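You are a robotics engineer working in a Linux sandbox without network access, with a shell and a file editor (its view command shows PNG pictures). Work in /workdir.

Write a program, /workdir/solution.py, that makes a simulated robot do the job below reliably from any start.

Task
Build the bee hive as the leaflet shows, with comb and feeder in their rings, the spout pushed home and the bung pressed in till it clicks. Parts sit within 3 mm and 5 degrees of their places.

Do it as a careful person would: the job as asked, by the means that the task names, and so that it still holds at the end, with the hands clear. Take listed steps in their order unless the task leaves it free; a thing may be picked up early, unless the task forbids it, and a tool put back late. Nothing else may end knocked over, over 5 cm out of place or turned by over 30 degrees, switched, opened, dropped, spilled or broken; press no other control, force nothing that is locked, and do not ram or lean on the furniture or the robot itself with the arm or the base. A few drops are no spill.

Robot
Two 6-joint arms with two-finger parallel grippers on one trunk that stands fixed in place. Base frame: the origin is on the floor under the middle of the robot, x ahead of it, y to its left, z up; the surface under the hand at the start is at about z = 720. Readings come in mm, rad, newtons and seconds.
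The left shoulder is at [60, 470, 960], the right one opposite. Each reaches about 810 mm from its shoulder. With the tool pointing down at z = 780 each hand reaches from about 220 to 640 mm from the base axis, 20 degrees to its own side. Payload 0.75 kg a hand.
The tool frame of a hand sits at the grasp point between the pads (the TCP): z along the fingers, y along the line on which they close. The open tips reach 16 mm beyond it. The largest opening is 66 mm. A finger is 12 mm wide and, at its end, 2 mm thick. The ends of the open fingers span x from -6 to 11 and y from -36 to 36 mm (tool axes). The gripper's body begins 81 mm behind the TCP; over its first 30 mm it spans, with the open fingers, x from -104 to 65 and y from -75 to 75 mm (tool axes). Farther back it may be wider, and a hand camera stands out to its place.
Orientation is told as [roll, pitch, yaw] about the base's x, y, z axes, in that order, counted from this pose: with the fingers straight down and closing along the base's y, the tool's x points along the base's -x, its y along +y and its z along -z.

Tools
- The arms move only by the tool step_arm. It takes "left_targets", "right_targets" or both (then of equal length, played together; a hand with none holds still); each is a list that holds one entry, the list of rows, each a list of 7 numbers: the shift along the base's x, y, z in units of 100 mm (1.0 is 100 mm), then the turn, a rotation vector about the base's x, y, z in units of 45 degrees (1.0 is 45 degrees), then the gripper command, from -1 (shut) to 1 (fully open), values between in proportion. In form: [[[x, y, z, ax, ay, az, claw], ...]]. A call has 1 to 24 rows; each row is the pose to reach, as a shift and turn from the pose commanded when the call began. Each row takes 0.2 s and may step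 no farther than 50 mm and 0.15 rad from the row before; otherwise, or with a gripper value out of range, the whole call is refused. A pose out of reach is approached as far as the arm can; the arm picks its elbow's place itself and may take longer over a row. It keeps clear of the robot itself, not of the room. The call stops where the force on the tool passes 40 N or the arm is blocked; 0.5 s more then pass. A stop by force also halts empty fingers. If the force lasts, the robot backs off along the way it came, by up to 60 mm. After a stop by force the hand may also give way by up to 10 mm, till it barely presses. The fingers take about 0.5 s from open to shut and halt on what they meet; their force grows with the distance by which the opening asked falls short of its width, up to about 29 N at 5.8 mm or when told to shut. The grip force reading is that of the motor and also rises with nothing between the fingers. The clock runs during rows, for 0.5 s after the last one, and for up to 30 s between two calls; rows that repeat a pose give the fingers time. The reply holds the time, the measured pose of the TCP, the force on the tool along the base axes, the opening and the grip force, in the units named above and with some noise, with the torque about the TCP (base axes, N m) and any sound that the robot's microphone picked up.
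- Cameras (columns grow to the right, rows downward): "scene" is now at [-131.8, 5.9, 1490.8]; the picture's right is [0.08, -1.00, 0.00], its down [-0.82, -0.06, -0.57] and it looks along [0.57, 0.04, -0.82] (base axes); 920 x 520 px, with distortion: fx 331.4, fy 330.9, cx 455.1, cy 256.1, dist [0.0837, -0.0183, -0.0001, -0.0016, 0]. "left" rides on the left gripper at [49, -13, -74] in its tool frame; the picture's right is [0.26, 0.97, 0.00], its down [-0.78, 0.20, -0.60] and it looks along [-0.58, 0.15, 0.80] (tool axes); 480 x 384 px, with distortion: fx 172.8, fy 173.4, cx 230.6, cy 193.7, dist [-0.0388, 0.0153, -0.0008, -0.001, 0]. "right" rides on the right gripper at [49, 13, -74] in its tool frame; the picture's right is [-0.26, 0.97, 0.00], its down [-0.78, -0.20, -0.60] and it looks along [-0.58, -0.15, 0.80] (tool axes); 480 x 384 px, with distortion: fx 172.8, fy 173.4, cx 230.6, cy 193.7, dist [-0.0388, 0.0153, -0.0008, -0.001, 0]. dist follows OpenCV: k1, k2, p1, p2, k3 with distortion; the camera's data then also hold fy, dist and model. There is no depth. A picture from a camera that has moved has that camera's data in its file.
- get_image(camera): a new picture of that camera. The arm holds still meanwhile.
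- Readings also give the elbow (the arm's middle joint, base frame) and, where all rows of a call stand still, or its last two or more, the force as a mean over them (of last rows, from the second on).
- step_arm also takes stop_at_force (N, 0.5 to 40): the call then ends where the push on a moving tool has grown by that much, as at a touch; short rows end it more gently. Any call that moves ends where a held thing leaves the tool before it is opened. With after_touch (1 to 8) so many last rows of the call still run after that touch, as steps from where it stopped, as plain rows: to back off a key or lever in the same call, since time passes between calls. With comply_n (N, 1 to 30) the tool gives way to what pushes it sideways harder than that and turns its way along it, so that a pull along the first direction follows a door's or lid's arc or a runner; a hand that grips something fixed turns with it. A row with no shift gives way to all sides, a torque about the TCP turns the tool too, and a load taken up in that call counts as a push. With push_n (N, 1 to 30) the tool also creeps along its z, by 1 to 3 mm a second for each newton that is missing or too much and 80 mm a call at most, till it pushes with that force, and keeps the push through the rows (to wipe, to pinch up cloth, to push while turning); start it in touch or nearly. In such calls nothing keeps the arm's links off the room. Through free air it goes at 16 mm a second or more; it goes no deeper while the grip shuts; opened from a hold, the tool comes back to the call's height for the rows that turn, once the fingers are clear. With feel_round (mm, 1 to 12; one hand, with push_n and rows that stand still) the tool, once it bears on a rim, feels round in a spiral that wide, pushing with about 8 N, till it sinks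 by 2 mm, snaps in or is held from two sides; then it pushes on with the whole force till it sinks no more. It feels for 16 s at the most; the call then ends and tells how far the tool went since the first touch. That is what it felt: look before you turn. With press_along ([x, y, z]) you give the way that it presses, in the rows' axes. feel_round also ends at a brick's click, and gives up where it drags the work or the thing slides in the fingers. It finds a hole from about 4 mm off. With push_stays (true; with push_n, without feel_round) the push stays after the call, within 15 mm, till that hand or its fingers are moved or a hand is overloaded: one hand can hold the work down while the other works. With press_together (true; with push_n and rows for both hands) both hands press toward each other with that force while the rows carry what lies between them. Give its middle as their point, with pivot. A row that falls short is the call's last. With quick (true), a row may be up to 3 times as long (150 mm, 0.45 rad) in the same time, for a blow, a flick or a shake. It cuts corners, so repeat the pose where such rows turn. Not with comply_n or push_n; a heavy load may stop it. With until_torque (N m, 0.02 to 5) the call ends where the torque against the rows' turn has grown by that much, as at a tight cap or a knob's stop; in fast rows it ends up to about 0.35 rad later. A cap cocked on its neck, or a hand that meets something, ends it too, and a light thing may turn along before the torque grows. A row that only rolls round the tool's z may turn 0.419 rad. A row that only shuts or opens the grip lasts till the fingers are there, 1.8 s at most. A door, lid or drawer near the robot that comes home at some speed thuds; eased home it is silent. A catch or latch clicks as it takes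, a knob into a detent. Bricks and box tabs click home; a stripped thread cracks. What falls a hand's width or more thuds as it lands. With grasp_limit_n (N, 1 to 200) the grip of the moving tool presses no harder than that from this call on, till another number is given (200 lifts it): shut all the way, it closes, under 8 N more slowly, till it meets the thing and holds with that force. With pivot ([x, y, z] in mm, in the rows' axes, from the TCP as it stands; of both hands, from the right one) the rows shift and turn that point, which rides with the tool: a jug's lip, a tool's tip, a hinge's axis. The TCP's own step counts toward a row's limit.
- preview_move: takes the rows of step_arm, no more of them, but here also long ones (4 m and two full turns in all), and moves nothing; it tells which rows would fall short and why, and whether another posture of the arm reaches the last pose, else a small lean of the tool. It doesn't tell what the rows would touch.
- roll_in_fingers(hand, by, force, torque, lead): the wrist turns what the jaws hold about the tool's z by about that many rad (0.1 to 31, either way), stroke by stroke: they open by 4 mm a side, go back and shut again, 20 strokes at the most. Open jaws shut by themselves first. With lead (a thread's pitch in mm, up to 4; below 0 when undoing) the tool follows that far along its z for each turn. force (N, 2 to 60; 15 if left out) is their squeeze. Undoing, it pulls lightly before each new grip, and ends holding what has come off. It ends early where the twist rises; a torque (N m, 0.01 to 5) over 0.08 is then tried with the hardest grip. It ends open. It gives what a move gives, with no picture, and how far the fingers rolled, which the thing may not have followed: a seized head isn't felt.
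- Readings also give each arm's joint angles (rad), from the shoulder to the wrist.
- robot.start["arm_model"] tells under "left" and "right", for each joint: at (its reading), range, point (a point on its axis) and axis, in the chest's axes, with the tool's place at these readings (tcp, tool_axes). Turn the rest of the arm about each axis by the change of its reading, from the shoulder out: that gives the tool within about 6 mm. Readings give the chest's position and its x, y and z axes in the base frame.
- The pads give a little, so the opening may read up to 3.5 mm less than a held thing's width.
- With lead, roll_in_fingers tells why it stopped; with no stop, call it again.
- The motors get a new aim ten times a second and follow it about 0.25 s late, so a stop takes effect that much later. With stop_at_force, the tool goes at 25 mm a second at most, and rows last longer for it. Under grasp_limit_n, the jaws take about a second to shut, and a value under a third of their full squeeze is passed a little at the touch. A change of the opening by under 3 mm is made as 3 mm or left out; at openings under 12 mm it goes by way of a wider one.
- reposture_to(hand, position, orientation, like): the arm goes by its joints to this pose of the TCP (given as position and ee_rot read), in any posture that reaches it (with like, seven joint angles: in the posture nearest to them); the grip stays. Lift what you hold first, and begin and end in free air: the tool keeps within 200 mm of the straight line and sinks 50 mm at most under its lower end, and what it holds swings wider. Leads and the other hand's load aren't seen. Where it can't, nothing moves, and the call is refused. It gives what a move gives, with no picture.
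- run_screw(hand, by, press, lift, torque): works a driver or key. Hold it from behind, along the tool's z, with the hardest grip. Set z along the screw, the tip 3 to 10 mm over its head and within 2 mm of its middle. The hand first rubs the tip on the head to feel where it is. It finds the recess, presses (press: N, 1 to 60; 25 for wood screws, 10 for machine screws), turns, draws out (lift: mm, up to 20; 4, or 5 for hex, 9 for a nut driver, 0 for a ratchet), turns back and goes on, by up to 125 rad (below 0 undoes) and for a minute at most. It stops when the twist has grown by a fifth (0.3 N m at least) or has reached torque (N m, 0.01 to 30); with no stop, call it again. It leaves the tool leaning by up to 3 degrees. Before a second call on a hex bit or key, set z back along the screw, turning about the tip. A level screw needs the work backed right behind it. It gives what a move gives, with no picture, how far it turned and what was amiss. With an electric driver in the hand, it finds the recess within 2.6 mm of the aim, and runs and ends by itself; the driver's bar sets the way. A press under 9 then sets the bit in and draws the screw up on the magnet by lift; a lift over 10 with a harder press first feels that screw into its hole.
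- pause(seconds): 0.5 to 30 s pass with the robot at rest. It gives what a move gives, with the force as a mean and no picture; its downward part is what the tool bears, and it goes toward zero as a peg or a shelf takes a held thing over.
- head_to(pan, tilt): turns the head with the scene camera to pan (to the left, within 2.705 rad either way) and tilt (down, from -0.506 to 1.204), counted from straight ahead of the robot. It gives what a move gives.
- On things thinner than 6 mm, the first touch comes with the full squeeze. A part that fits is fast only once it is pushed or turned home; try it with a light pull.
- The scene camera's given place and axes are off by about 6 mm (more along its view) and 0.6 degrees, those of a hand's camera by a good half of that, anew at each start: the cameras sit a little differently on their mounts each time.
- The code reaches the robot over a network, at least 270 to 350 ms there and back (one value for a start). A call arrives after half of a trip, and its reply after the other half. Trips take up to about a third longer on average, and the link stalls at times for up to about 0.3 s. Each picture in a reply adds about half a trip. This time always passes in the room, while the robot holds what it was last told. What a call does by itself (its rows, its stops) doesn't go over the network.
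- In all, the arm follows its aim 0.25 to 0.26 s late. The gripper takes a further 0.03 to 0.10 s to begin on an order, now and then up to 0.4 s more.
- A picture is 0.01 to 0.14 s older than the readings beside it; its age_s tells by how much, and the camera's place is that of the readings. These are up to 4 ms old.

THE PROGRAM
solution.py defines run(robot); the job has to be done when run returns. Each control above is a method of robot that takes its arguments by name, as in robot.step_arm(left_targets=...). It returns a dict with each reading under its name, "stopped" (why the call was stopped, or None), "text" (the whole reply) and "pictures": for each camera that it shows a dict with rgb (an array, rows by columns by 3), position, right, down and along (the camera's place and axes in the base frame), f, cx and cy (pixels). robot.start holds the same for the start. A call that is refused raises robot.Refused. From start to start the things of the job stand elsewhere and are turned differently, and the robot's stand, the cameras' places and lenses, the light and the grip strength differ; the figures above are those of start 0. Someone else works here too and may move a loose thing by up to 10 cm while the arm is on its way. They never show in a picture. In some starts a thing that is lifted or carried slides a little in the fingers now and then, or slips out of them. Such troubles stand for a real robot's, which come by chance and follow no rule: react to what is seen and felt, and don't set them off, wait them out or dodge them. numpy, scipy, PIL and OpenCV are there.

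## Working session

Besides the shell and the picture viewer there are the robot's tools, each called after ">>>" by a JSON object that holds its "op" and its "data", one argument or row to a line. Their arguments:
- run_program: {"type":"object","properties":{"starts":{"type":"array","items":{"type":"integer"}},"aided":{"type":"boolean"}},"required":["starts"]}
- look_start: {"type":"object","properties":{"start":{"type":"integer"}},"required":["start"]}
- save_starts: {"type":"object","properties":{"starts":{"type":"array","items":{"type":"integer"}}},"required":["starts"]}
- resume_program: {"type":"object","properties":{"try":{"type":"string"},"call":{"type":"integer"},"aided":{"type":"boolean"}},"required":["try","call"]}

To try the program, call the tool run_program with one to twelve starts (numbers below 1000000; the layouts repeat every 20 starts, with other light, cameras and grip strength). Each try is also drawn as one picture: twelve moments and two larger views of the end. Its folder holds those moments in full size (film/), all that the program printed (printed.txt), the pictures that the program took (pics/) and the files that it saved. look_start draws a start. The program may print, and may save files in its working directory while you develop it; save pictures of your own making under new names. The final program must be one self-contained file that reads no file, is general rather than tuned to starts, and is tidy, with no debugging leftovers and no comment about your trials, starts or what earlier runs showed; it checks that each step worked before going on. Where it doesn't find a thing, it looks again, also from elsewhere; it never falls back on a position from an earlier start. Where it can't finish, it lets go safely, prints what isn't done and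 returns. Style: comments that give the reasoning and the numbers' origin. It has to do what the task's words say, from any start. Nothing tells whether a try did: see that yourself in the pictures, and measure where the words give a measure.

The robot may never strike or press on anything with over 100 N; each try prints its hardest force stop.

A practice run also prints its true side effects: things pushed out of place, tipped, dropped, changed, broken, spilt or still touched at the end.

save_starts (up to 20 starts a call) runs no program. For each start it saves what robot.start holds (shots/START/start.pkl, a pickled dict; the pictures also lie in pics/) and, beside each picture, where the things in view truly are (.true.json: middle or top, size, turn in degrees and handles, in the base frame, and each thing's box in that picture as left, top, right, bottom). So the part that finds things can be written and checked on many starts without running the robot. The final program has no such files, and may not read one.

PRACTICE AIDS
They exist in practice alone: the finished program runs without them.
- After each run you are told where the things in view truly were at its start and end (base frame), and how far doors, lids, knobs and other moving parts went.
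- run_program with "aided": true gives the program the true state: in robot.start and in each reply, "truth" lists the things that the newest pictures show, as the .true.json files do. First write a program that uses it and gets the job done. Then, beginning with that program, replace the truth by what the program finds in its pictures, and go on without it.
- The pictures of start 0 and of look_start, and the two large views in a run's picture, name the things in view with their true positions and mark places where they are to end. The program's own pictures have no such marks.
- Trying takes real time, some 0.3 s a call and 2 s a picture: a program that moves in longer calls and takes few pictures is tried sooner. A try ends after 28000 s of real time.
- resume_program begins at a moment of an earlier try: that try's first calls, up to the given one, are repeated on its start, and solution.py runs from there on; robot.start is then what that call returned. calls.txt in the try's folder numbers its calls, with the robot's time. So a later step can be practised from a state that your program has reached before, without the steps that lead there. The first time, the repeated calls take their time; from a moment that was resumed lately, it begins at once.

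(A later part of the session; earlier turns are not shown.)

```bash
cd /workdir; for d in runs/026_*; do echo "== $d"; grep -E "SETBACK|STOPPED|CRASH" $d/notes.txt | cut -c1-150 | head -20; done
```

```text
== runs/026_start23
[56] STOPPED stopped in row 12 (right hand): the held thing left the tool; the commanded pose is now the measured one
[56] SETBACK the right arm stopped in row 12 (right hand): the held thing left the tool; the commanded pose is now the measured one
[133] SETBACK the spout is not where it was
[363] STOPPED stopped in row 8 (right hand): the held thing left the tool; the commanded pose is now the measured one
[363] SETBACK the right arm stopped in row 8 (right hand): the held thing left the tool; the commanded pose is now the measured one
[383] SETBACK no way to bring the bung to its place
[388] SETBACK no way to bring the bung to its place
[392] SETBACK no way to bring the bung to its place
[396] SETBACK no way to bring the bung to its place
[400] SETBACK no way to bring the bung to its place
== runs/026_start34
[47] SETBACK the feeder is not where it was
[54] SETBACK the feeder is not where it was
[61] SETBACK the feeder is not where it was
[68] SETBACK the feeder is not where it was
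[75] SETBACK the feeder is not where it was
[82] SETBACK the feeder is not where it was
== runs/026_start35
[84] SETBACK the comb slips from the fingers
[106] STOPPED stopped in row 6 (left hand): the held thing left the tool; the commanded pose is now the measured one
[106] SETBACK the left arm stopped in row 6 (left hand): the held thing left the tool; the commanded pose is now the measured one
[144] SETBACK no way to bring the comb to its place
[165] SETBACK no way to bring the comb to its place
[186] SETBACK no way to bring the comb to its place
[206] SETBACK no way to bring the comb to its place
== runs/026_start36
[329] SETBACK no clear way for the left arm
== runs/026_start38
[208] SETBACK no clear way for the left arm
== runs/026_start40
== runs/026_start41
[139] SETBACK the spout is not to be seen in the hand
[163] SETBACK the spout is not to be seen in the hand
[188] SETBACK the spout is not to be seen in the hand
[212] SETBACK the spout is not to be seen in the hand
[236] SETBACK the spout is not to be seen in the hand
[260] SETBACK the spout is not to be seen in the hand
== runs/026_start42
== runs/026_start46
[367] STOPPED stopped in row 5 (right hand): the held thing left the tool; the commanded pose is now the measured one
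[367] SETBACK the right arm stopped in row 5 (right hand): the held thing left the tool; the commanded pose is now the measured one
[425] SETBACK the bung is nowhere to be seen
[461] SETBACK the bung is nowhere to be seen
[497] SETBACK the bung is nowhere to be seen
[532] SETBACK the bung is nowhere to be seen
[564] SETBACK the bung is nowhere to be seen
== runs/026_start49
[420] SETBACK the bung has not clicked
[430] SETBACK the bung is not where it was
[436] SETBACK the bung is not where it was
[440] SETBACK no way to bring the bung to its place
[448] SETBACK no way to bring the bung to its place
[455] SETBACK the bung is not where it was
== runs/026_start50
[257] SETBACK the second yellow frame is not where it was
[437] SETBACK the bung does not find its hole
[442] STOPPED stopped in row 5 (right hand): the held thing left the tool; the commanded pose is now the measured one
[442] SETBACK the right arm stopped in row 5 (right hand): the held thing left the tool; the commanded pose is now the measured one
[457] SETBACK the bung is not where it was
[493] SETBACK the right arm cannot go straight there
[598] SETBACK the bung does not find its hole
[698] SETBACK the bung does not find its hole
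== runs/026_start53
```

```bash
cd /workdir/dev; sed -i 's/02\[2345\]_/02[23456]_/' k12.py; python3 k12.py 2>&1 | tail -80
```

```text
022_start21 16 grips
022_start33 13 grips
022_start45 6 grips
022_start56 16 grips
  call 269 right after 10.7s open 18->0 rise 175 away 1 | yellow honey frame (array([ 2., -3.,  0.]), 0, -1.0)
023_start21 4 grips
024_start22 12 grips
024_start23 7 grips
  call 56 right after 10.4s open 60->0 rise 0 away 85 | hive floor (array([-115.,   45.,    0.]), 0, -118.0)
  call 90 left after 10.0s open 47->0 rise 83 away 49 | wax comb (array([ 2., -1.,  0.]), 0, 358.0)
024_start24 9 grips
  call 188 left after 1.9s open 18->7 rise 31 away 5 | green riser frame (array([ 2., -3.,  0.]), 0, -2.0)
024_start25 14 grips
  call 283 right after 10.9s open 17->0 rise 294 away 9 | hive lid (array([-10.,  -1.,   0.]), 0, 0.0)
024_start26 14 grips
024_start27 18 grips
  call 44 right after 8.3s open 60->0 rise -2 away 70 | hive floor (array([-123.,   18.,    0.]), 0, -92.0)
  call 408 right after 10.4s open 17->0 rise 185 away 15 | yellow honey frame (array([ 13., -22.,  -1.]), 0, -3.0)
024_start28 4 grips
024_start29 14 grips
024_start30 14 grips
024_start31 15 grips
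  call 193 left after 1.8s open 18->7 rise 31 away 3 | green riser frame (array([ 6., -1.,  0.]), 0, 2.0)
024_start32 4 grips
024_start34 8 grips
025_start23 10 grips
  call 236 right after 1.9s open 17->7 rise 35 away 4 | yellow honey frame (array([3., 3., 0.]), 1, 1.0)
025_start24 14 grips
025_start27 15 grips
  call 44 right after 9.0s open 60->0 rise -2 away 71 | hive floor (array([-121.,   23.,    0.]), 0, -109.0)
  call 262 right after 11.0s open 17->0 rise 182 away 21 | yellow honey frame (array([4., 2., 0.]), 0, 0.0)
025_start28 14 grips
025_start32 14 grips
025_start34 8 grips
025_start35 15 grips
  call 112 left after 10.0s open 18->0 rise 129 away 9 | blue brood frame (array([ 47., -12.,   0.]), 0, 4.0)
  call 318 right after 10.0s open 18->0 rise 139 away 4 | hive lid (array([6., 0., 0.]), 0, 0.0)
  call 376 right after 11.5s open 26->0 rise 309 away 8 | cork bung (array([-21.,  14.,   0.]), 90, 44.0)
025_start36 13 grips
025_start37 15 grips
  call 240 right after 11.2s open 17->0 rise 162 away 1 | yellow honey frame (array([-1., -2., -1.]), 0, 0.0)
  call 312 right after 11.3s open 17->0 rise 240 away 7 | hive lid (array([6., 2., 0.]), 0, 0.0)
025_start38 2 grips
025_start39 15 grips
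025_start40 5 grips
026_start23 14 grips
  call 56 right after 9.6s open 60->0 rise 1 away 83 | hive floor (array([-118.,   45.,   -1.]), 0, -103.0)
  call 363 right after 10.7s open 26->0 rise 203 away 3 | cork bung (array([-74., 118.,  -8.]), 89, -38.0)
026_start34 0 grips
026_start35 9 grips
  call 84 left after 14.1s open 47->43 rise 40 away 438 | wax comb (array([-177., -394.,   30.]), 1, -27.0)
  call 106 left after 11.0s open 46->0 rise 85 away 48 | wax comb (array([-106.,   76.,   -2.]), 108, -122.0)
026_start36 13 grips
026_start38 14 grips
026_start40 15 grips
026_start41 11 grips
026_start42 12 grips
026_start46 14 grips
  call 367 right after 10.6s open 26->0 rise 130 away 2 | cork bung (array([-203.,  143., -682.]), 90, -80.0)
026_start49 14 grips
026_start50 18 grips
  call 442 right after 150.2s open 26->0 rise 25 away 1 | cork bung (array([-87.,  -7.,  -5.]), 41, -47.0)
026_start53 13 grips
```

```bash
cd /workdir/dev; ./n.sh 026_start50 385 445; python3 t2.py 026_start50 395 445 right bung lid
```

```text
[387]   press right 5 [ 0.3 -0.   0. ] [-0.17, -0.08, 12.19]
[387]   to_go bung [-1.1 -0.4 10.2]
[388]   press right 0 [ 0.   0.1 -0.1] [2.44, 2.04, 3.27]
[389]   miss bung [-1.4 -0.5  9.9] 1.07
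[389]   to_go bung [-1.4 -0.5  9.9]
[391]   track right bung FAIL met 0.37 sc 0.13 sh 0.38 chi -1
[391]   track right bung FAIL met 0.41 sc 0.14 sh 0.36 chi -1
[391]   track right bung FAIL met 0.24 sc 0.05 sh 0.39 chi -1
[392]   miss bung [-1.  -1.5 27. ] 0.46
[396]   press right 5 [ 0.  -0.3  0. ] [0.15, 0.87, 12.32]
[396]   to_go bung [0.4 0.9 9.9]
[397]   press right 0 [-0.1  0.1  0. ] [1.76, 2.03, 2.75]
[398]   miss bung [-0.1  1.   9.5] 0.98
[398]   to_go bung [-0.1  1.   9.5]
[400]   track right bung FAIL met 0.38 sc 0.15 sh 0.45 chi -1
[400]   track right bung FAIL met 0.34 sc 0.21 sh 0.60 chi -1
[400]   track right bung FAIL met 0.23 sc 0.21 sh 0.39 chi -1
[401]   miss bung [ 0.4 -0.  28.9] 0.46
[405]   press right 5 [0.3 0.3 0. ] [-0.21, -0.38, 10.61]
[405]   to_go bung [ 0.6  0.  10. ]
[406]   press right 0 [0.2 0.5 0. ] [0.3, 0.97, 2.26]
[407]   miss bung [0.2 0.1 9.7] 0.58
[407]   to_go bung [0.2 0.1 9.7]
[409]   track right bung FAIL met 0.33 sc 0.09 sh 0.51 chi -1
[409]   track right bung FAIL met 0.19 sc 0.02 sh 0.38 chi -1
[409]   track right bung FAIL met 0.25 sc 0.21 sh 0.47 chi -1
[410]   miss bung [ 1.4 -0.9 25.7] 0.47
[414]   press right 5 [ 0.  -0.4 -0.4] [0.26, 0.83, 12.9]
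[414]   to_go bung [-0.2  0.7  9.6]
[415]   press right 0 [-0.3 -0.2 -0.4] [0.85, 0.22, 1.98]
[416]   miss bung [-0.5  0.6  9.4] 0.80
[416]   to_go bung [-0.5  0.6  9.4]
[418]   track right bung FAIL met 0.37 sc 0.14 sh 0.43 chi -1
[418]   track right bung FAIL met 0.25 sc 0.15 sh 0.51 chi -1
[418]   track right bung FAIL met 0.21 sc 0.03 sh 0.40 chi -1
[419]   miss bung [-0.  -0.4 27.7] 0.23
[423]   press right 5 [ 0.  -0.2  0. ] [-0.67, -1.03, 10.54]
[423]   to_go bung [-0.3 -0.2 10.2]
[424]   press right 0 [0.2 0.3 0. ] [0.98, 1.38, 0.52]
[425]   miss bung [-1.   0.3  9.9] 0.94
[425]   to_go bung [-1.   0.3  9.9]
[427]   track right bung FAIL met 0.23 sc 0.04 sh 0.39 chi -1
[427]   track right bung FAIL met 0.31 sc 0.20 sh 0.59 chi -1
[427]   track right bung FAIL met 0.25 sc 0.03 sh 0.40 chi -1
[428]   miss bung [-1.9 -1.  26.2] 0.78
[432]   press right 5 [-0.  -0.1 -0. ] [-0.29, -0.22, 11.15]
[432]   to_go bung [ 0.8  0.2 10.2]
[433]   press right 0 [-0.1  0.1 -0. ] [1.99, 1.84, 3.01]
[434]   miss bung [0.2 0.3 9.5] 0.68
[434]   to_go bung [0.2 0.3 9.5]
[436]   track right bung FAIL met 0.36 sc 0.08 sh 0.32 chi -1
[436]   track right bung FAIL met 0.44 sc 0.12 sh 0.33 chi -1
[436]   track right bung FAIL met 0.23 sc 0.03 sh 0.39 chi -1
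[437]   miss bung [ 1.6  0.2 28. ] 0.28
[437] SETBACK the bung does not find its hole
[438]   miss bung [ 0.9  0.2 29.9] 0.20
[442] STOPPED stopped in row 5 (right hand): the held thing left the tool; the commanded pose is now the measured one
[442] SETBACK the right arm stopped in row 5 (right hand): the held thing left the tool; the commanded pose is now the measured one
[443]   to_go bung [ -25.  -155.3 -183.4]
[444] grip right (14.0,) 13.90 0.10
395 step  floor [413. -34.] y-143 t0 | bung [ -3.4  -1.2 961. ] y-180 t3 | lid [  0.  -0. 947.] y0 t0 | [416.2, -32.9, 970.9] 26.4 [-0.2, 0.0, 8.0] 
396 step  floor [413. -34.] y-143 t0 | bung [ -3.4  -1.2 961. ] y-180 t3 | lid [  0.  -0. 947.] y0 t0 | [416.2, -33.2, 970.9] 26.4 [0.4, 0.2, 12.2] 
397 step  floor [413. -34.] y-143 t0 | bung [ -4.2  -0.6 961. ] y-180 t4 | lid [  0.  -0. 947.] y0 t0 | [416.1, -32.8, 970.9] 26.4 [1.7, 2.0, 2.4] 
399 step  floor [413. -34.] y-143 t0 | bung [ -2.  -1. 979.] y-179 t4 | lid [  0.  -0. 947.] y0 t0 | [414.9, -33.6, 989.2] 26.4 [-0.2, 1.1, -2.6] 
401 get_ l floor [413. -34.] y-143 t0 | bung [ -2.  -1. 980.] y-179 t4 | lid [  0.  -0. 947.] y0 t0
402 step  floor [413. -34.] y-143 t0 | bung [ -2.  -1. 968.] y-179 t3 | lid [  0.  -0. 947.] y0 t0 | [414.9, -33.7, 977.7] 26.4 [0.6, 0.5, 1.8] 
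403 get_ l floor [413. -34.] y-143 t0 | bung [ -2.  -1. 967.] y-180 t3 | lid [  0.  -0. 947.] y0 t0
404 step  floor [413. -34.] y-143 t0 | bung [ -2.  -1. 961.] y-180 t3 | lid [  0.  -0. 947.] y0 t0 | [414.9, -33.8, 970.8] 26.4 [-1.9, -2.6, 4.5] 
405 step  floor [413. -34.] y-143 t0 | bung [ -2.6  -1.8 961. ] y-180 t3 | lid [  0.  -0. 947.] y0 t0 | [415.2, -33.5, 970.8] 26.4 [0.2, -0.5, 10.2] 
406 step  floor [413. -34.] y-143 t0 | bung [ -2.6  -1.8 961. ] y-180 t3 | lid [  0.  -0. 947.] y0 t0 | [415.1, -33.3, 970.8] 26.4 [0.3, 1.2, 1.7] 
407 get_ l floor [413. -34.] y-143 t0 | bung [ -2.6  -1.8 961. ] y-179 t3 | lid [  0.  -0. 947.] y0 t0
408 step  floor [413. -34.] y-143 t0 | bung [ -2.  -1. 976.] y-180 t3 | lid [  0.  -0. 947.] y0 t0 | [414.9, -34.1, 986.1] 26.4 [0.8, 0.2, -2.4] 
410 get_ l floor [413. -34.] y-143 t0 | bung [ -2.  -1. 977.] y-180 t3 | lid [  0.  -0. 947.] y0 t0
411 step  floor [413. -34.] y-143 t0 | bung [ -3.8  -3.4 967. ] y-180 t3 | lid [  0.  -0. 947.] y0 t0 | [414.9, -30.8, 976.9] 26.4 [0.8, 0.0, 0.9] 
412 get_ l floor [413. -34.] y-143 t0 | bung [ -3.8  -3.4 966. ] y-180 t3 | lid [  0.  -0. 947.] y0 t0
413 step  floor [413. -34.] y-143 t0 | bung [ -4.8  -1.4 961. ] y-180 t3 | lid [  0.  -0. 947.] y0 t0 | [416.1, -32.0, 971.2] 26.4 [3.3, 3.8, 1.6] 
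414 step  floor [413. -34.] y-143 t0 | bung [ -4.  -2. 961.] y-180 t3 | lid [  0.  -0. 947.] y0 t0 | [416.1, -32.4, 970.8] 26.4 [-0.1, 0.6, 13.2] 
415 step  floor [413. -34.] y-143 t0 | bung [ -4.  -2. 961.] y-180 t3 | lid [  0.  -0. 947.] y0 t0 | [415.8, -32.2, 970.8] 26.4 [1.2, 0.6, 1.7] 
417 step  floor [413. -34.] y-143 t0 | bung [ -2.6  -1.8 978. ] y-180 t3 | lid [  0.  -0. 947.] y0 t0 | [415.1, -32.7, 987.9] 26.4 [0.1, -0.3, -1.7] 
419 get_ l floor [413. -34.] y-143 t0 | bung [ -2.6  -1.8 979. ] y-180 t3 | lid [  0.  -0. 947.] y0 t0
420 step  floor [413. -34.] y-143 t0 | bung [ -3.2  -2.6 968. ] y-180 t3 | lid [  0.  -0. 947.] y0 t0 | [415.0, -31.9, 978.4] 26.4 [1.1, 1.2, 1.6] 
422 step  floor [413. -33.] y-143 t0 | bung [ -3.4  -1.2 961. ] y-180 t3 | lid [  0.6   0.8 947. ] y0 t0 | [415.3, -32.1, 971.0] 26.4 [-0.9, -1.3, 5.4] 
423 step  floor [413. -33.] y-143 t0 | bung [ -3.4  -1.2 961. ] y-180 t3 | lid [  0.6   0.8 947. ] y0 t0 | [415.3, -32.3, 971.0] 26.4 [-0.4, -1.0, 9.7] 
424 step  floor [413. -33.] y-143 t0 | bung [ -3.4  -1.2 961. ] y-180 t3 | lid [  0.6   0.8 947. ] y0 t0 | [415.5, -31.8, 971.0] 26.2 [-0.1, 1.4, 0.2] 
426 step  floor [413. -33.] y-143 t0 | bung [ -3.2  -2.6 977. ] y-180 t3 | lid [  0.6   0.8 947. ] y0 t0 | [414.6, -30.7, 986.8] 26.2 [0.0, 0.8, -2.5] 
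428 get_ l floor [413. -33.] y-143 t0 | bung [ -3.2  -2.6 978. ] y-180 t3 | lid [  0.6   0.8 947. ] y0 t0
429 step  floor [413. -33.] y-143 t0 | bung [ -2.  -1. 967.] y-180 t3 | lid [  0.6   0.8 947. ] y0 t0 | [415.0, -33.3, 976.9] 26.2 [4.4, 4.1, 0.3] 
431 step  floor [413. -33.] y-143 t0 | bung [ -2.8  -0.4 961. ] y-180 t3 | lid [  0.6   0.8 947. ] y0 t0 | [416.0, -32.8, 970.9] 26.2 [-0.2, -1.1, 6.2] 
432 step  floor [413. -33.] y-143 t0 | bung [ -2.8  -0.4 961. ] y-180 t3 | lid [  0.6   0.8 947. ] y0 t0 | [416.0, -32.9, 970.9] 26.2 [-0.2, -1.9, 11.5] 
433 step  floor [413. -33.] y-143 t0 | bung [ -2.8  -0.4 961. ] y-180 t3 | lid [  0.6   0.8 947. ] y0 t0 | [415.9, -32.7, 970.9] 26.2 [1.1, 1.7, 2.5] 
435 step  floor [413. -33.] y-143 t0 | bung [ -2.2   0.4 978. ] y-180 t3 | lid [  0.6   0.8 947. ] y0 t0 | [416.0, -33.6, 988.3] 26.2 [0.5, -0.3, -1.3] 
436 get_ r floor [413. -33.] y-143 t0 | bung [ -2.2   0.4 979. ] y-180 t3 | lid [  0.6   0.8 947. ] y0 t0
437 get_ l floor [413. -33.] y-143 t0 | bung [ -3.   1. 979.] y-180 t3 | lid [  0.6   0.8 947. ] y0 t0
438 paus  floor [413. -33.] y-143 t0 | bung [ -3.   1. 980.] y-180 t3 | lid [  0.6   0.8 947. ] y0 t0 | [416.3, -33.3, 990.1] 26.2 [0.8, -0.5, -1.9] 
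439 step  floor [413. -33.] y-143 t0 | bung [  -3.    1. 1018.] y-180 t3 | lid [  0.6   0.8 947. ] y0 t0 | [417.1, -33.8, 1028.1] 26.2 [-2.9, -3.5, -2.0] 
440 step  floor [413. -33.] y-143 t0 | bung [  -3.8    1.6 1019. ] y-180 t4 | lid [  0.6   0.8 947. ] y0 t0 | [417.7, -33.6, 1028.8] 26.2 [-2.4, -2.9, -1.9] 
441 step  floor [413. -33.] y-143 t0 | bung [116.7 104.9 879. ] y-101 t3 | lid [  0.6   0.8 947. ] y0 t0 | [382.5, -190.8, 890.7] 26.2 [-0.1, 0.4, 1.1] 
442 step  floor [413. -33.] y-143 t0 | bung [191.2  57.6 737. ] y-148 t41 | lid [  0.6   0.8 947. ] y0 t0 | [381.9, -190.0, 779.0] 0.0 [1.0, 0.8, 1.6] 
443 paus  floor [413. -33.] y-143 t0 | bung [194.6  53.8 736. ] y-151 t25 | lid [  0.6   0.8 947. ] y0 t0 | [382.0, -190.4, 778.6] 0.0 [-0.5, 0.2, 0.5] 
444 step  floor [413. -33.] y-143 t0 | bung [194.6  53.8 736. ] y-151 t25 | lid [  0.6   0.8 947. ] y0 t0 | [382.0, -189.8, 778.7] 13.9 [1.5, 0.7, 0.6] 
445 step  floor [413. -33.] y-143 t0 | bung [194.6  53.8 736. ] y-151 t25 | lid [  0.6   0.8 947. ] y0 t0 | [381.3, -190.9, 817.1] 13.9 [-0.2, 0.0, -2.2] 
```

```bash
cd /workdir/dev; grep -l feel_round ../runs/*/calls.txt | head; cat rp.py; ./n.sh 026_start50 352 384 all
```

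```text
"""rp.py run n[:name] ... : replays tracks; red = prior, green = result"""
from lib import *
R=Run(sys.argv[1]); full='-f' in sys.argv; tiles=[]
for a in [a for a in sys.argv[2:] if a!='-f']:
    n,_,nm=a.partition(':'); p=R.pic(int(n))
    for e in R.tracks:
        if e['n']==int(n) and nm in e['name']:
            w=R.world(e); name=e['name']; cam=p.camera+' camera'; T0=w.relative(cam,name)[0]; ok=w.track(p,name); T=w.relative(cam,name)[0]; si=w.sight(p,name)
            if not ok and e['T'] is not None: T=e['T']
            pts=p.pixels(apply(T,SHAPES[name].skin)); pts=pts[p.within(pts)]
            if len(pts)==0: continue
            c=(pts.min(0)+pts.max(0))/2; h=max((pts.max(0)-pts.min(0)).max()*.6,25); size=480
            if full: c=p.size/2; h=p.size[0]/2; size=720
            k=size/2/h; M=np.array([[k,0,size/2-c[0]*k],[0,k,size/2-c[1]*k]])
            im=cv2.warpAffine(p.rgb[:,:,::-1].astype(np.uint8),M,(size,size),flags=cv2.INTER_CUBIC)
            for TT,col in ((T0,(0,0,255)),(T,(0,255,0))):
                for u in p.pixels(apply(TT,si.edges(TT)[0][:,:3])): cv2.circle(im,tuple(int(round(x*8)) for x in M@np.r_[u,1]),9,col,-1,cv2.LINE_AA,3)
            cv2.putText(im,f'{n} {p.camera} {name} {ok}',(4,16),0,.5,(255,255,255),1); tiles.append(im)
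k=2 if full else 3
while len(tiles)%k and len(tiles)>k: tiles.append(tiles[0]*0)
cv2.imwrite('/workdir/dev/v.png',np.vstack([np.hstack(tiles[i:i+k]) for i in range(0,len(tiles),k)]))
[352]   track right bung ok met 0.50 sc 0.52 sh 1.00 chi 0 r [ 0.5  0.3 -0.9] [ 0.2 -0.1 -0. ]
[352]   miss bung [ -27.  -152.6 -207.1] 0.12
[352] plan bung right 0.78 G [-0.  0. 30.] z [-0.26  0.22 -0.94] goal [413. -30. 939.]
[355]   track right bung ok met 0.52 sc 0.56 sh 1.00 chi 0 r [-0.4  0.4 -0.9] [ 0.6 -0.3  4.3]
[356]   settle right True [-1.   1.1 -1. ]
[357]   settle right True [ 0.   0.3 -0.3]
[358] grip right (0, 200) 26.40 32.80
[361]   track left lid ok met 0.57 sc 0.51 sh 0.99 chi 0 r [ 0.1  0.1 -0.1] [-0.1 -0.   0. ]
[361]   track left second yellow frame ok met 0.71 sc 0.05 sh 0.19 chi 4 r [-0.3 -1.   1.1] [-0.4  0.6 -0.5]
[361]   track left first yellow frame ok met 0.77 sc 0.01 sh 0.07 chi 0 r [ 11.1  -0.2 -33.5] [0.7 5.1 0.4]
[364]   track left lid ok met 0.49 sc 0.41 sh 0.95 chi 0 r [ 0.1 -0.2  0. ] [-0.1  0.   0.1]
[364]   track left second yellow frame ok met 0.78 sc 0.04 sh 0.15 chi 2 r [-0.1 -0.6  0.7] [-0.2  0.6 -0.2]
[364]   track left first yellow frame ok met 0.74 sc 0.01 sh 0.07 chi 0 r [  6.8   0.1 -22. ] [0.4 3.5 0.4]
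[364]   track left bung ok met 0.49 sc 0.20 sh 0.71 chi 5 r [ 4.9 -3.5 -1.6] [-3.2 -1.   1.6]
[365]   track right lid ok met 0.48 sc 0.36 sh 0.31 chi 3 r [ 0.5 -0.1 -0.4] [ 0.6 -0.6  0.1]
[365]   track right bung FAIL met 0.33 sc 0.15 sh 0.33 chi -1
[365]   track right bung FAIL met 0.36 sc 0.25 sh 0.40 chi -1
[365]   track right bung FAIL met 0.37 sc 0.25 sh 0.40 chi -1
[367]   track left lid ok met 0.45 sc 0.42 sh 0.80 chi 1 r [0.1 0.2 0.2] [-0.   0.1 -0.2]
[367]   track left second yellow frame ok met 0.75 sc 0.04 sh 0.15 chi 2 r [-0.4 -0.6 -0. ] [-0.1  1.  -0.1]
[367]   track left first yellow frame ok met 0.73 sc 0.01 sh 0.07 chi 0 r [  6.3   0.2 -20.4] [0.4 3.2 0.5]
[367]   track left bung ok met 0.59 sc 0.19 sh 0.70 chi 5 r [ 2.8 -3.1 -2.8] [-2.3 -0.1  1.6]
[369]   press right 5 [ 0.2 -0.2  0. ] [-1.68, -2.36, 10.23]
[369]   to_go bung [ 0.6  0.8 10.6]
[370]   press right 0 [-0.2  0.8 -0.1] [0.89, 1.16, 0.75]
[371]   track left lid ok met 0.45 sc 0.36 sh 0.77 chi 1 r [-0.1  0.3  0.1] [-0.1  0.2 -0. ]
[371]   track left second yellow frame ok met 0.77 sc 0.04 sh 0.15 chi 2 r [-0.4 -0.5  0.4] [-0.2  0.8 -0.2]
[371]   track left first yellow frame ok met 0.64 sc 0.01 sh 0.07 chi 0 r [-8.3  1.3 20.9] [ 0.3 -2.2  0.1]
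[371]   track left bung ok met 0.69 sc 0.21 sh 0.46 chi 0 r [ 0.9 -1.2 -1.1] [-0.8  0.5  0.5]
[371]   miss bung [-0.2  0.6 10. ] 0.46
[371]   to_go bung [-0.2  0.6 10. ]
[373]   track right lid ok met 0.52 sc 0.29 sh 0.24 chi 1 r [ 0.5 -0.3 -0.4] [ 0.1 -0.3  0.1]
[373]   track right bung FAIL met 0.35 sc 0.13 sh 0.39 chi -1
[373]   track right bung FAIL met 0.29 sc 0.14 sh 0.53 chi -1
[373]   track right bung FAIL met 0.28 sc 0.24 sh 0.46 chi -1
[374]   track left lid ok met 0.46 sc 0.42 sh 0.87 chi 1 r [ 0.  -0.  -0.1] [ 0.   0.1 -0.2]
[374]   track left second yellow frame ok met 0.76 sc 0.04 sh 0.15 chi 2 r [-0.6 -0.7  0.2] [-0.2  0.9 -0.2]
[374]   track left first yellow frame ok met 0.68 sc 0.01 sh 0.07 chi 0 r [-10.7   1.5  34.9] [-0.2 -5.6  0. ]
[374]   track left bung ok met 0.53 sc 0.21 sh 0.69 chi 10 r [ 3.1 -3.3 -0.3] [-1.8 -0.2  0.4]
[374]   miss bung [ 0.1 -0.4 25.3] 1.00
[376]   track left lid ok met 0.48 sc 0.39 sh 0.78 chi 0 r [ 0.1  0.  -0. ] [-0.1  0.1 -0. ]
[376]   track left second yellow frame ok met 0.76 sc 0.04 sh 0.15 chi 1 r [-0.4 -0.6  0.3] [-0.1  0.8 -0.1]
[376]   track left first yellow frame ok met 0.72 sc 0.01 sh 0.07 chi 0 r [ 10.2  -0.5 -29.4] [0.6 3.6 0.3]
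[376]   track left bung ok met 0.59 sc 0.21 sh 0.68 chi 4 r [ 2.1 -2.4 -2.4] [-1.   0.1  1.9]
[378]   press right 5 [ 0. -0.  0.] [0.25, -0.12, 10.34]
[378]   to_go bung [ 0.5  0.2 10.1]
[379]   press right 0 [-0.4 -0.8  0.1] [-1.3, -1.48, 0.14]
[380]   track left lid ok met 0.46 sc 0.39 sh 0.77 chi 0 r [0.2 0.1 0.1] [-0.2  0.1  0.1]
[380]   track left second yellow frame ok met 0.76 sc 0.04 sh 0.14 chi 1 r [-0.4 -0.5  0.2] [-0.2  0.8 -0.2]
[380]   track left first yellow frame ok met 0.72 sc 0.01 sh 0.07 chi 1 r [ 27.9  -2.3 -81.8] [ 0.8 11.7  0.1]
[380]   track left bung ok met 0.67 sc 0.24 sh 0.47 chi 1 r [-0.   0.3 -0.7] [0.5 1.  0.1]
[380]   miss bung [ 1.3 -0.2  9.6] 0.44
[380]   to_go bung [ 1.3 -0.2  9.6]
[382]   track right lid ok met 0.47 sc 0.28 sh 0.25 chi 1 r [ 0.4 -0.2 -0.2] [ 0.3 -0.5  0. ]
[382]   track right bung FAIL met 0.38 sc 0.14 sh 0.40 chi -1
[382]   track right bung FAIL met 0.29 sc 0.15 sh 0.50 chi -1
[382]   track right bung FAIL met 0.21 sc 0.05 sh 0.46 chi -1
[383]   track left lid ok met 0.50 sc 0.46 sh 0.90 chi 0 r [0.2 0.1 0. ] [-0.1 -0.  -0. ]
[383]   track left second yellow frame ok met 0.78 sc 0.04 sh 0.14 chi 1 r [-0.3 -0.4  0.1] [-0.1  0.7 -0.1]
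[383]   track left first yellow frame ok met 0.70 sc 0.01 sh 0.07 chi 0 r [ 10.4  -0.7 -30.3] [0.5 4.2 0. ]
[383]   track left bung ok met 0.53 sc 0.19 sh 0.67 chi 11 r [ 2.6 -2.9  0.2] [-0.7 -1.2  0.6]
[383]   miss bung [ 3.4 -0.  27.3] 0.84
```

```bash
cd /workdir/dev; python3 rp.py 026_start50 400:bung 401:bung 407:bung 400:lid 401:lid 436:bung
```

```text
(no output)
```

View /workdir/dev/v.png

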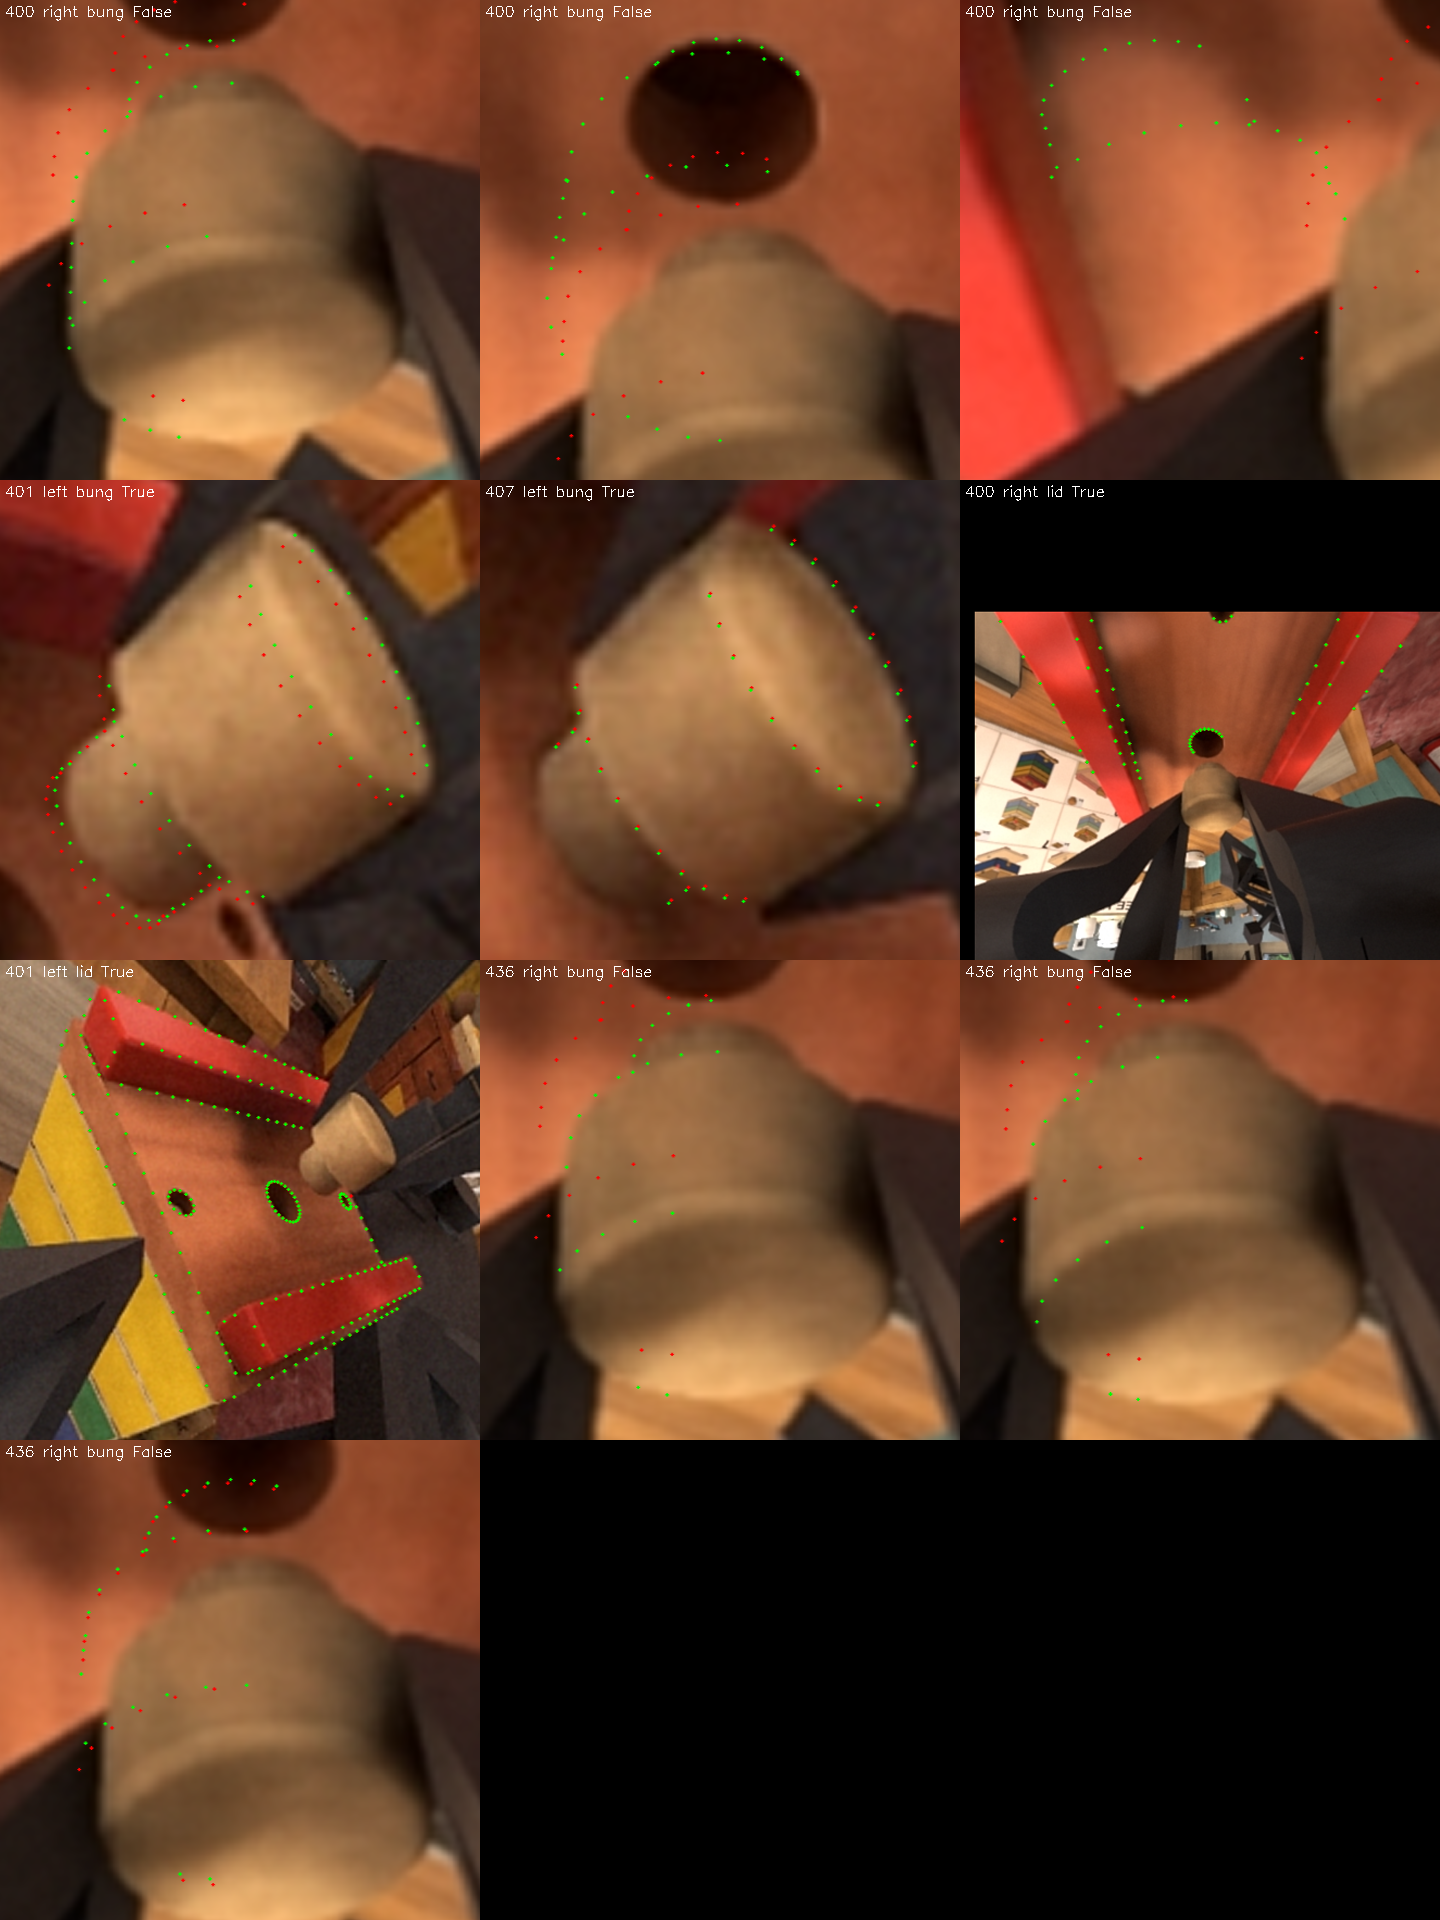

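```bash
cd /workdir/dev; ./n.sh 026_start49 372 432 | grep -v "track right bung FAIL"; python3 t2.py 026_start49 385 422 right bung | cut -c1-200
```

```text
[372]   track left bung FAIL met 0.16 sc 0.05 sh 0.88 chi -1
[374]   press right 5 [ 0.6  0.6 -0.3] [-0.12, 0.94, 11.75]
[374]   to_go bung [ 1.2  1.6 10.6]
[375]   press right 0 [ 0.3  0.1 -0.1] [0.35, 0.15, 1.06]
[376]   miss bung [ 1.5  1.4 10.2] 0.69
[376]   to_go bung [ 1.5  1.4 10.2]
[379]   miss bung [ 1.5  0.2 28.8] 1.67
[383]   press right 5 [ 0.   0.  -0.2] [-1.59, -1.57, 9.56]
[383]   to_go bung [0.  0.  9.7]
[384]   press right 0 [-0.2  0.1  0.1] [-0.4, -0.39, 0.21]
[385]   miss bung [-0.2 -0.3  9.5] 0.22
[385]   to_go bung [-0.2 -0.3  9.5]
[388]   miss bung [ 1.5 -0.6 28.1] 1.05
[392]   press right 5 [-0.   0.  -0.1] [0.13, 0.19, 11.57]
[392]   to_go bung [-1.3  1.  10. ]
[393]   press right 0 [0.7 0.3 0.1] [1.65, 2.69, 0.86]
[394]   miss bung [-0.6  1.3  9.7] 0.69
[394]   to_go bung [-0.6  1.3  9.7]
[397]   track left bung FAIL met 0.26 sc 0.11 sh 0.86 chi -1
[397]   miss bung [-1.1 -2.5 25.3] 1.18
[401]   press right 5 [ 0.1 -0.1 -0.8] [-0.21, 0.14, 11.58]
[401]   to_go bung [-0.2 -1.   7.6]
[402]   press right 11 [ 0.1 -0.3 -1.3] [1.9, 1.84, 18.65]
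[403]   press right 0 [ 0.3 -0.3 -0.8] [0.62, 1.17, 0.68]
[404]   miss bung [0.2 0.1 8.1] 1.09
[405] grip right (39.6,) 39.40 0.00
[408]   track left bung FAIL met 0.36 sc 0.14 sh 0.77 chi -1
[408]   track left bung FAIL met 0.50 sc 0.23 sh 0.96 chi 38 r [4.5 6.6 5.6] [11.1 -9.8 -9.3]
[408]   track left bung FAIL met 0.31 sc 0.13 sh 0.77 chi -1
[408]   to_go bung [-2.   0.4  5. ]
[408] plan lid right 0.09 G [ 2.  1. 55.] z [ 0.32  0.12 -0.94] goal [423. -28. 931.]
[414]   press right 12 [-1.4 -0.9  7.1] [0.7, -1.03, 21.84]
[415]   press right 15 [-1.2 -1.1  6.9] [-2.66, -0.53, 24.13]
[416]   press right 18 [-1.1 -1.1  6.8] [-2.61, -1.44, 25.42]
[417]   press right 21 [-0.8 -0.9  6.6] [-0.54, 0.08, 34.49]
[418]   press right 0 [-0.3 -1.   7.6] [-1.05, -0.4, 1.68]
[420] grip right (66.0,) 65.60 0.00
[420] SETBACK the bung has not clicked
[422] === step 11 ('bung',) t=949 cpu=111
[424]   search right bung [(0.31, [388.0, -76.0, 738.0], 0), (0.3, [424.0, 98.0, 738.0], 0)]
[426]   search right bung [(0.24, [423.0, -119.0, 738.0], 0), (0.23, [447.0, -139.0, 724.0], 1)]
[428]   search right bung [(0.29, [430.0, -139.0, 738.0], 0), (0.28, [427.0, -138.0, 724.0], 1)]
[428]   miss bung [   5.3 -112.3 -208.8] 3.16
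[428] plan bung right 0.97 G [ 5. -4. 27.] z [-0.38  0.32 -0.87] goal [423. -27. 939.]
[430]   search right bung [(0.42, [473.0, -93.0, 738.0], 0), (0.36, [462.0, -122.0, 738.0], 0)]
[430] SETBACK the bung is not where it was
[432]   search scene bung [(0.24, [455.0, -133.0, 724.0], 1), (0.21, [454.0, -134.0, 724.0], 1)]
[432] === step 11 ('bung',) t=1011 cpu=151
385 get_ l floor [424.2 -23.8] y-142 t0 | bung [ -4.7   0.1 961. ] y-73 t3
386 step  floor [424.2 -23.8] y-142 t0 | bung [ -5.5   0.7 978. ] y-72 t2 | [426.3, -18.7, 996.3] 26.6 [0.2, -0.6, -2.2] 
387 get_ r floor [424.2 -23.8] y-142 t0 | bung [ -5.5   0.7 979. ] y-72 t2
388 get_ l floor [424.2 -23.8] y-142 t0 | bung [ -5.5   0.7 979. ] y-73 t2
389 step  floor [424.2 -23.8] y-142 t0 | bung [ -2.5  -0.3 967. ] y-73 t3 | [423.8, -19.1, 985.1] 26.6 [4.7, 4.6, 0.2] 
391 step  floor [424.2 -23.8] y-142 t0 | bung [ -4.5  -1.3 961. ] y-73 t4 | [424.8, -17.1, 979.1] 26.6 [-1.1, -0.3, 6.3] 
392 step  floor [424.2 -23.8] y-142 t0 | bung [ -4.5  -1.3 961. ] y-73 t4 | [424.8, -17.1, 979.0] 26.6 [-0.2, -0.2, 12.1] 
393 step  floor [424.2 -23.8] y-142 t0 | bung [ -5.9  -1.5 961. ] y-73 t4 | [425.5, -16.8, 979.2] 26.6 [3.6, 2.2, -0.1] 
395 step  floor [424.2 -23.8] y-142 t0 | bung [ -5.9  -1.5 977. ] y-73 t4 | [425.8, -16.5, 995.4] 26.6 [-1.0, 1.0, -2.3] 
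397 get_ l floor [424.2 -23.8] y-142 t0 | bung [ -6.7  -0.9 978. ] y-73 t4
398 step  floor [424.2 -23.8] y-142 t0 | bung [ -8.3   0.4 968. ] y-73 t4 | [428.7, -16.4, 985.7] 26.6 [0.9, 0.6, 1.2] 
399 get_ l floor [424.2 -23.8] y-142 t0 | bung [ -8.3   0.4 966. ] y-73 t4
400 step  floor [424.2 -23.8] y-142 t0 | bung [ -8.1  -1.  962. ] y-73 t4 | [427.0, -15.8, 979.7] 26.6 [0.0, 0.5, 1.9] 
401 step  floor [424.2 -23.8] y-142 t0 | bung [ -8.1  -1.  961. ] y-73 t4 | [427.1, -15.9, 978.9] 26.6 [0.0, 0.4, 11.4] 
402 step  floor [424.2 -23.8] y-142 t0 | bung [ -8.1  -1.  961. ] y-73 t4 | [427.2, -16.1, 978.4] 26.6 [1.6, 2.5, 19.1] 
403 step  floor [424.2 -23.8] y-142 t0 | bung [ -8.1  -1.  961. ] y-73 t4 | [427.3, -16.1, 978.9] 26.6 [0.9, 0.7, 0.4] 
405 step  floor [424.2 -23.8] y-142 t0 | bung [  0.1   1.4 957. ] y-77 t36 | [427.2, -16.1, 978.8] 39.4 [0.5, 1.7, -0.1] 
406 step  floor [424.2 -23.8] y-142 t0 | bung [  0.1   1.4 957. ] y-77 t36 | [426.4, -16.9, 1015.8] 39.4 [1.0, -0.2, -1.5] 
409 step  floor [424.2 -23.8] y-142 t0 | bung [  0.1   1.4 957. ] y-77 t36 | [426.4, -16.4, 1018.6] 39.4 [0.1, -0.1, -0.9] 
410 step  floor [424.2 -23.8] y-142 t0 | bung [  0.1   1.4 957. ] y-77 t36 | [417.2, -36.1, 1041.1] 0.0 [-4.5, -2.9, -2.0] 
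412 step  floor [424.2 -23.8] y-142 t0 | bung [  0.1   1.4 957. ] y-77 t36 | [424.4, -21.0, 997.1] 0.0 [0.5, -0.5, 1.9] 
413 step  floor [424.2 -23.8] y-142 t0 | bung [ -1.3   1.2 958. ] y-77 t28 | [427.7, -18.9, 997.7] 0.0 [0.2, 0.1, 8.3] 
414 step  floor [424.2 -23.8] y-142 t0 | bung [  0.1   1.4 957. ] y-78 t36 | [424.6, -20.7, 996.7] 0.0 [1.2, -1.0, 22.1] 
415 step  floor [424.2 -23.8] y-142 t0 | bung [  0.1   1.4 957. ] y-78 t36 | [424.8, -20.9, 996.5] 0.0 [-2.4, -0.9, 24.6] 
416 step  floor [424.2 -23.8] y-142 t0 | bung [  0.1   1.4 956. ] y-78 t36 | [424.9, -20.9, 996.4] 0.0 [-2.6, -2.7, 25.3] 
417 step  floor [424.2 -23.8] y-142 t0 | bung [  0.1   1.4 956. ] y-78 t36 | [425.2, -20.7, 996.2] 0.0 [-0.5, 0.0, 34.9] 
418 step  floor [424.2 -23.8] y-142 t0 | bung [ -0.5   0.6 957. ] y-77 t33 | [425.7, -20.9, 997.3] 0.0 [-1.4, -1.0, 0.1] 
419 step  floor [424.2 -23.8] y-142 t0 | bung [  0.1   1.4 956. ] y-78 t35 | [424.6, -22.6, 1042.8] 0.0 [-3.8, -4.8, -1.6] 
420 step  floor [424.2 -23.8] y-142 t0 | bung [  0.1   1.4 956. ] y-78 t35 | [426.0, -21.5, 1042.8] 65.6 [-0.8, 0.2, 0.6] 
421 step  floor [424.2 -23.8] y-142 t0 | bung [  0.1   1.4 956. ] y-78 t35 | [286.0, -465.4, 1083.9] 65.6 [2.0, 1.1, 1.6] 
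```

```bash
cd /workdir/dev; cat k10.py; sed -i "s/runs\/0[0-9\[\]]*_/runs\/026_/" k10.py; python3 k10.py | tail -50
```

```text
from lib import *
for d in sorted(glob.glob('/workdir/runs/02[245]_*')):
    R=Run(os.path.basename(d)); rows=[]
    for e in R.log:
        if e['kind']=='call' and e['f']=='step_arm':
            tr={t['name']:t for t in e['rep'].get('truth',[])}
            if 'cork bung' in tr and 'hive lid' in tr:
                b=tr['cork bung']; r=np.array(b['centre'])-tr['hive lid']['centre']
                o=[s for s in SIDES if 24<e['rep'][s+'_opening']<28]
                if o and norm(r[:2])<15 and r[2]<21 and any(o[0] in k for k in e['kw']): rows.append('%d(%d,%d,%d t%d F%.0f)'%(e['n'],r[0],r[1],r[2]-2,b['tilt'],e['rep'][o[0]+'_wrist_force'][2]))
    if rows: print(os.path.basename(d),' '.join(rows))
022_start21 497(1,0,15 t1 F1) 499(0,0,10 t1 F2) 500(0,0,4 t1 F16) 501(0,0,0 t0 F23) 502(0,0,0 t0 F37) 503(0,0,0 t0 F2)
022_start33 319(1,-2,17 t1 F1) 321(1,0,10 t0 F6) 322(0,0,5 t1 F15) 323(0,0,0 t0 F24) 324(0,0,0 t0 F36) 325(0,0,0 t0 F1)
022_start56 394(-1,1,17 t2 F2) 396(-1,1,9 t2 F4) 397(0,0,5 t5 F15) 398(-1,0,4 t7 F22) 399(-1,0,4 t6 F32) 400(-1,1,4 t6 F36) 401(-1,1,4 t6 F0) 415(-1,1,4 t6 F4) 416(-1,1,4 t6 F19) 417(-1,1,4 t6 F22) 418(-1,1,2 t5 F34) 419(-1,0,2 t5 F-1)
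024_start22 288(2,0,16 t2 F0) 290(1,0,10 t3 F2) 291(0,0,6 t3 F9) 292(0,0,4 t3 F18) 293(0,0,4 t3 F-2)
024_start25 355(-4,-2,12 t2 F3) 356(-4,-2,12 t3 F13) 358(1,0,11 t1 F-0) 359(0,0,9 t2 F5) 360(0,1,6 t3 F12) 361(-1,0,6 t5 F-5) 362(0,0,6 t1 F-1) 363(0,0,6 t2 F1) 364(0,1,6 t3 F10) 365(0,1,6 t4 F-5) 367(-1,1,6 t6 F-3) 370(0,0,5 t1 F-0) 372(0,0,6 t4 F2) 373(0,0,5 t2 F0) 374(-1,0,6 t2 F8) 375(-1,0,5 t3 F-4) 376(0,-1,5 t4 F-3) 377(0,-1,6 t2 F1) 378(0,0,5 t2 F12) 379(-1,-1,5 t4 F-3) 380(0,0,5 t4 F-1) 381(-1,-1,5 t2 F1) 382(-1,0,5 t2 F11) 383(0,0,5 t4 F-4) 385(-1,-1,5 t5 F-4) 388(-1,-1,5 t3 F0) 390(0,-1,5 t3 F7) 391(-1,0,6 t2 F3) 392(0,0,5 t3 F10) 393(-1,0,5 t4 F-3)
024_start26 369(0,1,17 t1 F0) 371(0,1,10 t3 F2) 372(0,0,6 t2 F10) 373(0,-1,4 t2 F20) 374(0,0,4 t2 F2)
024_start27 625(0,0,12 t2 F2) 626(0,-1,9 t1 F5) 627(0,0,5 t2 F11) 628(0,1,5 t3 F-4) 629(0,0,5 t1 F-2) 630(1,0,5 t2 F4) 631(1,0,4 t4 F15) 632(0,1,5 t5 F-4) 633(0,0,4 t1 F-3) 634(0,1,4 t3 F-1) 635(1,1,4 t5 F12) 636(0,1,5 t6 F-3) 638(0,1,4 t7 F-3) 641(0,1,4 t1 F0) 643(-1,1,4 t1 F1) 644(0,1,5 t3 F-1) 645(0,1,4 t5 F15) 646(0,1,4 t6 F-4) 647(0,1,5 t2 F-4) 648(0,0,4 t4 F1) 649(0,1,4 t5 F13) 650(0,1,3 t6 F-3) 651(-1,1,4 t2 F-2) 652(0,1,3 t4 F3) 653(0,1,4 t6 F9) 654(0,2,3 t7 F-4) 656(0,2,3 t8 F-4) 659(0,1,4 t2 F-0) 661(-1,1,4 t2 F2) 662(0,1,4 t4 F-1) 663(0,1,4 t5 F11) 664(0,1,3 t6 F-4) 665(-1,0,4 t1 F-3) 666(0,0,4 t3 F-0) 667(0,1,4 t4 F15) 668(0,1,3 t5 F-2) 669(-1,1,4 t2 F-1) 670(0,1,4 t3 F-1) 671(-1,1,3 t4 F13) 672(0,1,3 t5 F-4) 674(0,1,3 t6 F-4) 677(0,1,3 t1 F-1) 679(-1,1,4 t2 F2) 680(0,1,3 t2 F-1) 681(0,0,3 t4 F14) 682(0,1,3 t5 F-5) 683(0,0,3 t1 F-2) 684(0,1,3 t2 F0) 685(0,1,3 t4 F13) 686(0,1,3 t5 F-4) 687(0,0,3 t1 F-0) 688(0,1,3 t2 F1) 689(0,0,3 t4 F13) 690(0,1,2 t5 F-5)
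024_start29 328(0,0,15 t1 F1) 330(1,0,10 t2 F2) 331(0,-1,6 t2 F8) 332(0,0,1 t1 F16) 333(0,0,0 t1 F-2)
024_start30 319(-1,0,15 t2 F1) 321(0,0,10 t3 F1) 322(0,-1,6 t2 F10) 323(0,-1,4 t2 F18) 324(0,-1,4 t2 F1)
024_start31 361(2,0,13 t2 F2) 363(1,0,10 t3 F2) 364(0,0,6 t3 F9) 365(0,0,2 t2 F15) 366(-1,0,1 t2 F-2)
025_start24 323(2,-2,16 t0 F2) 325(2,-1,12 t0 F3) 326(2,-1,12 t1 F14) 327(2,-1,12 t1 F21) 328(-2,1,12 t1 F4) 329(0,0,6 t1 F8) 330(0,0,5 t1 F10) 331(0,0,0 t2 F18) 332(1,1,0 t2 F-2)
025_start27 364(0,0,16 t3 F1) 366(0,0,10 t4 F8) 367(-1,0,6 t4 F8) 368(-1,0,4 t4 F18) 369(-1,1,4 t4 F-1)
025_start28 346(0,-1,8 t1 F7) 347(0,0,6 t1 F8) 348(0,0,4 t1 F20) 349(1,0,4 t1 F-2)
025_start32 343(2,-1,17 t3 F-1) 345(1,0,10 t3 F2) 346(0,0,6 t3 F8) 347(0,0,1 t3 F17) 348(0,0,1 t3 F-2)
025_start36 346(-1,-2,15 t1 F1) 348(2,-4,12 t2 F9) 349(0,0,9 t24 F13) 350(-1,1,7 t34 F19) 351(2,-3,14 t35 F-1) 352(0,1,9 t35 F-0) 353(-1,0,8 t35 F10) 354(-2,0,8 t37 F19) 355(3,1,11 t37 F-1)
025_start37 360(1,-2,18 t2 F-1) 362(2,0,12 t2 F2) 363(1,-1,6 t2 F8) 364(1,0,0 t2 F17) 365(0,0,0 t2 F0)
025_start39 347(0,0,18 t1 F1) 349(0,0,10 t2 F0) 350(0,0,6 t1 F8) 351(0,0,4 t2 F18) 352(-1,0,3 t2 F-1)
```

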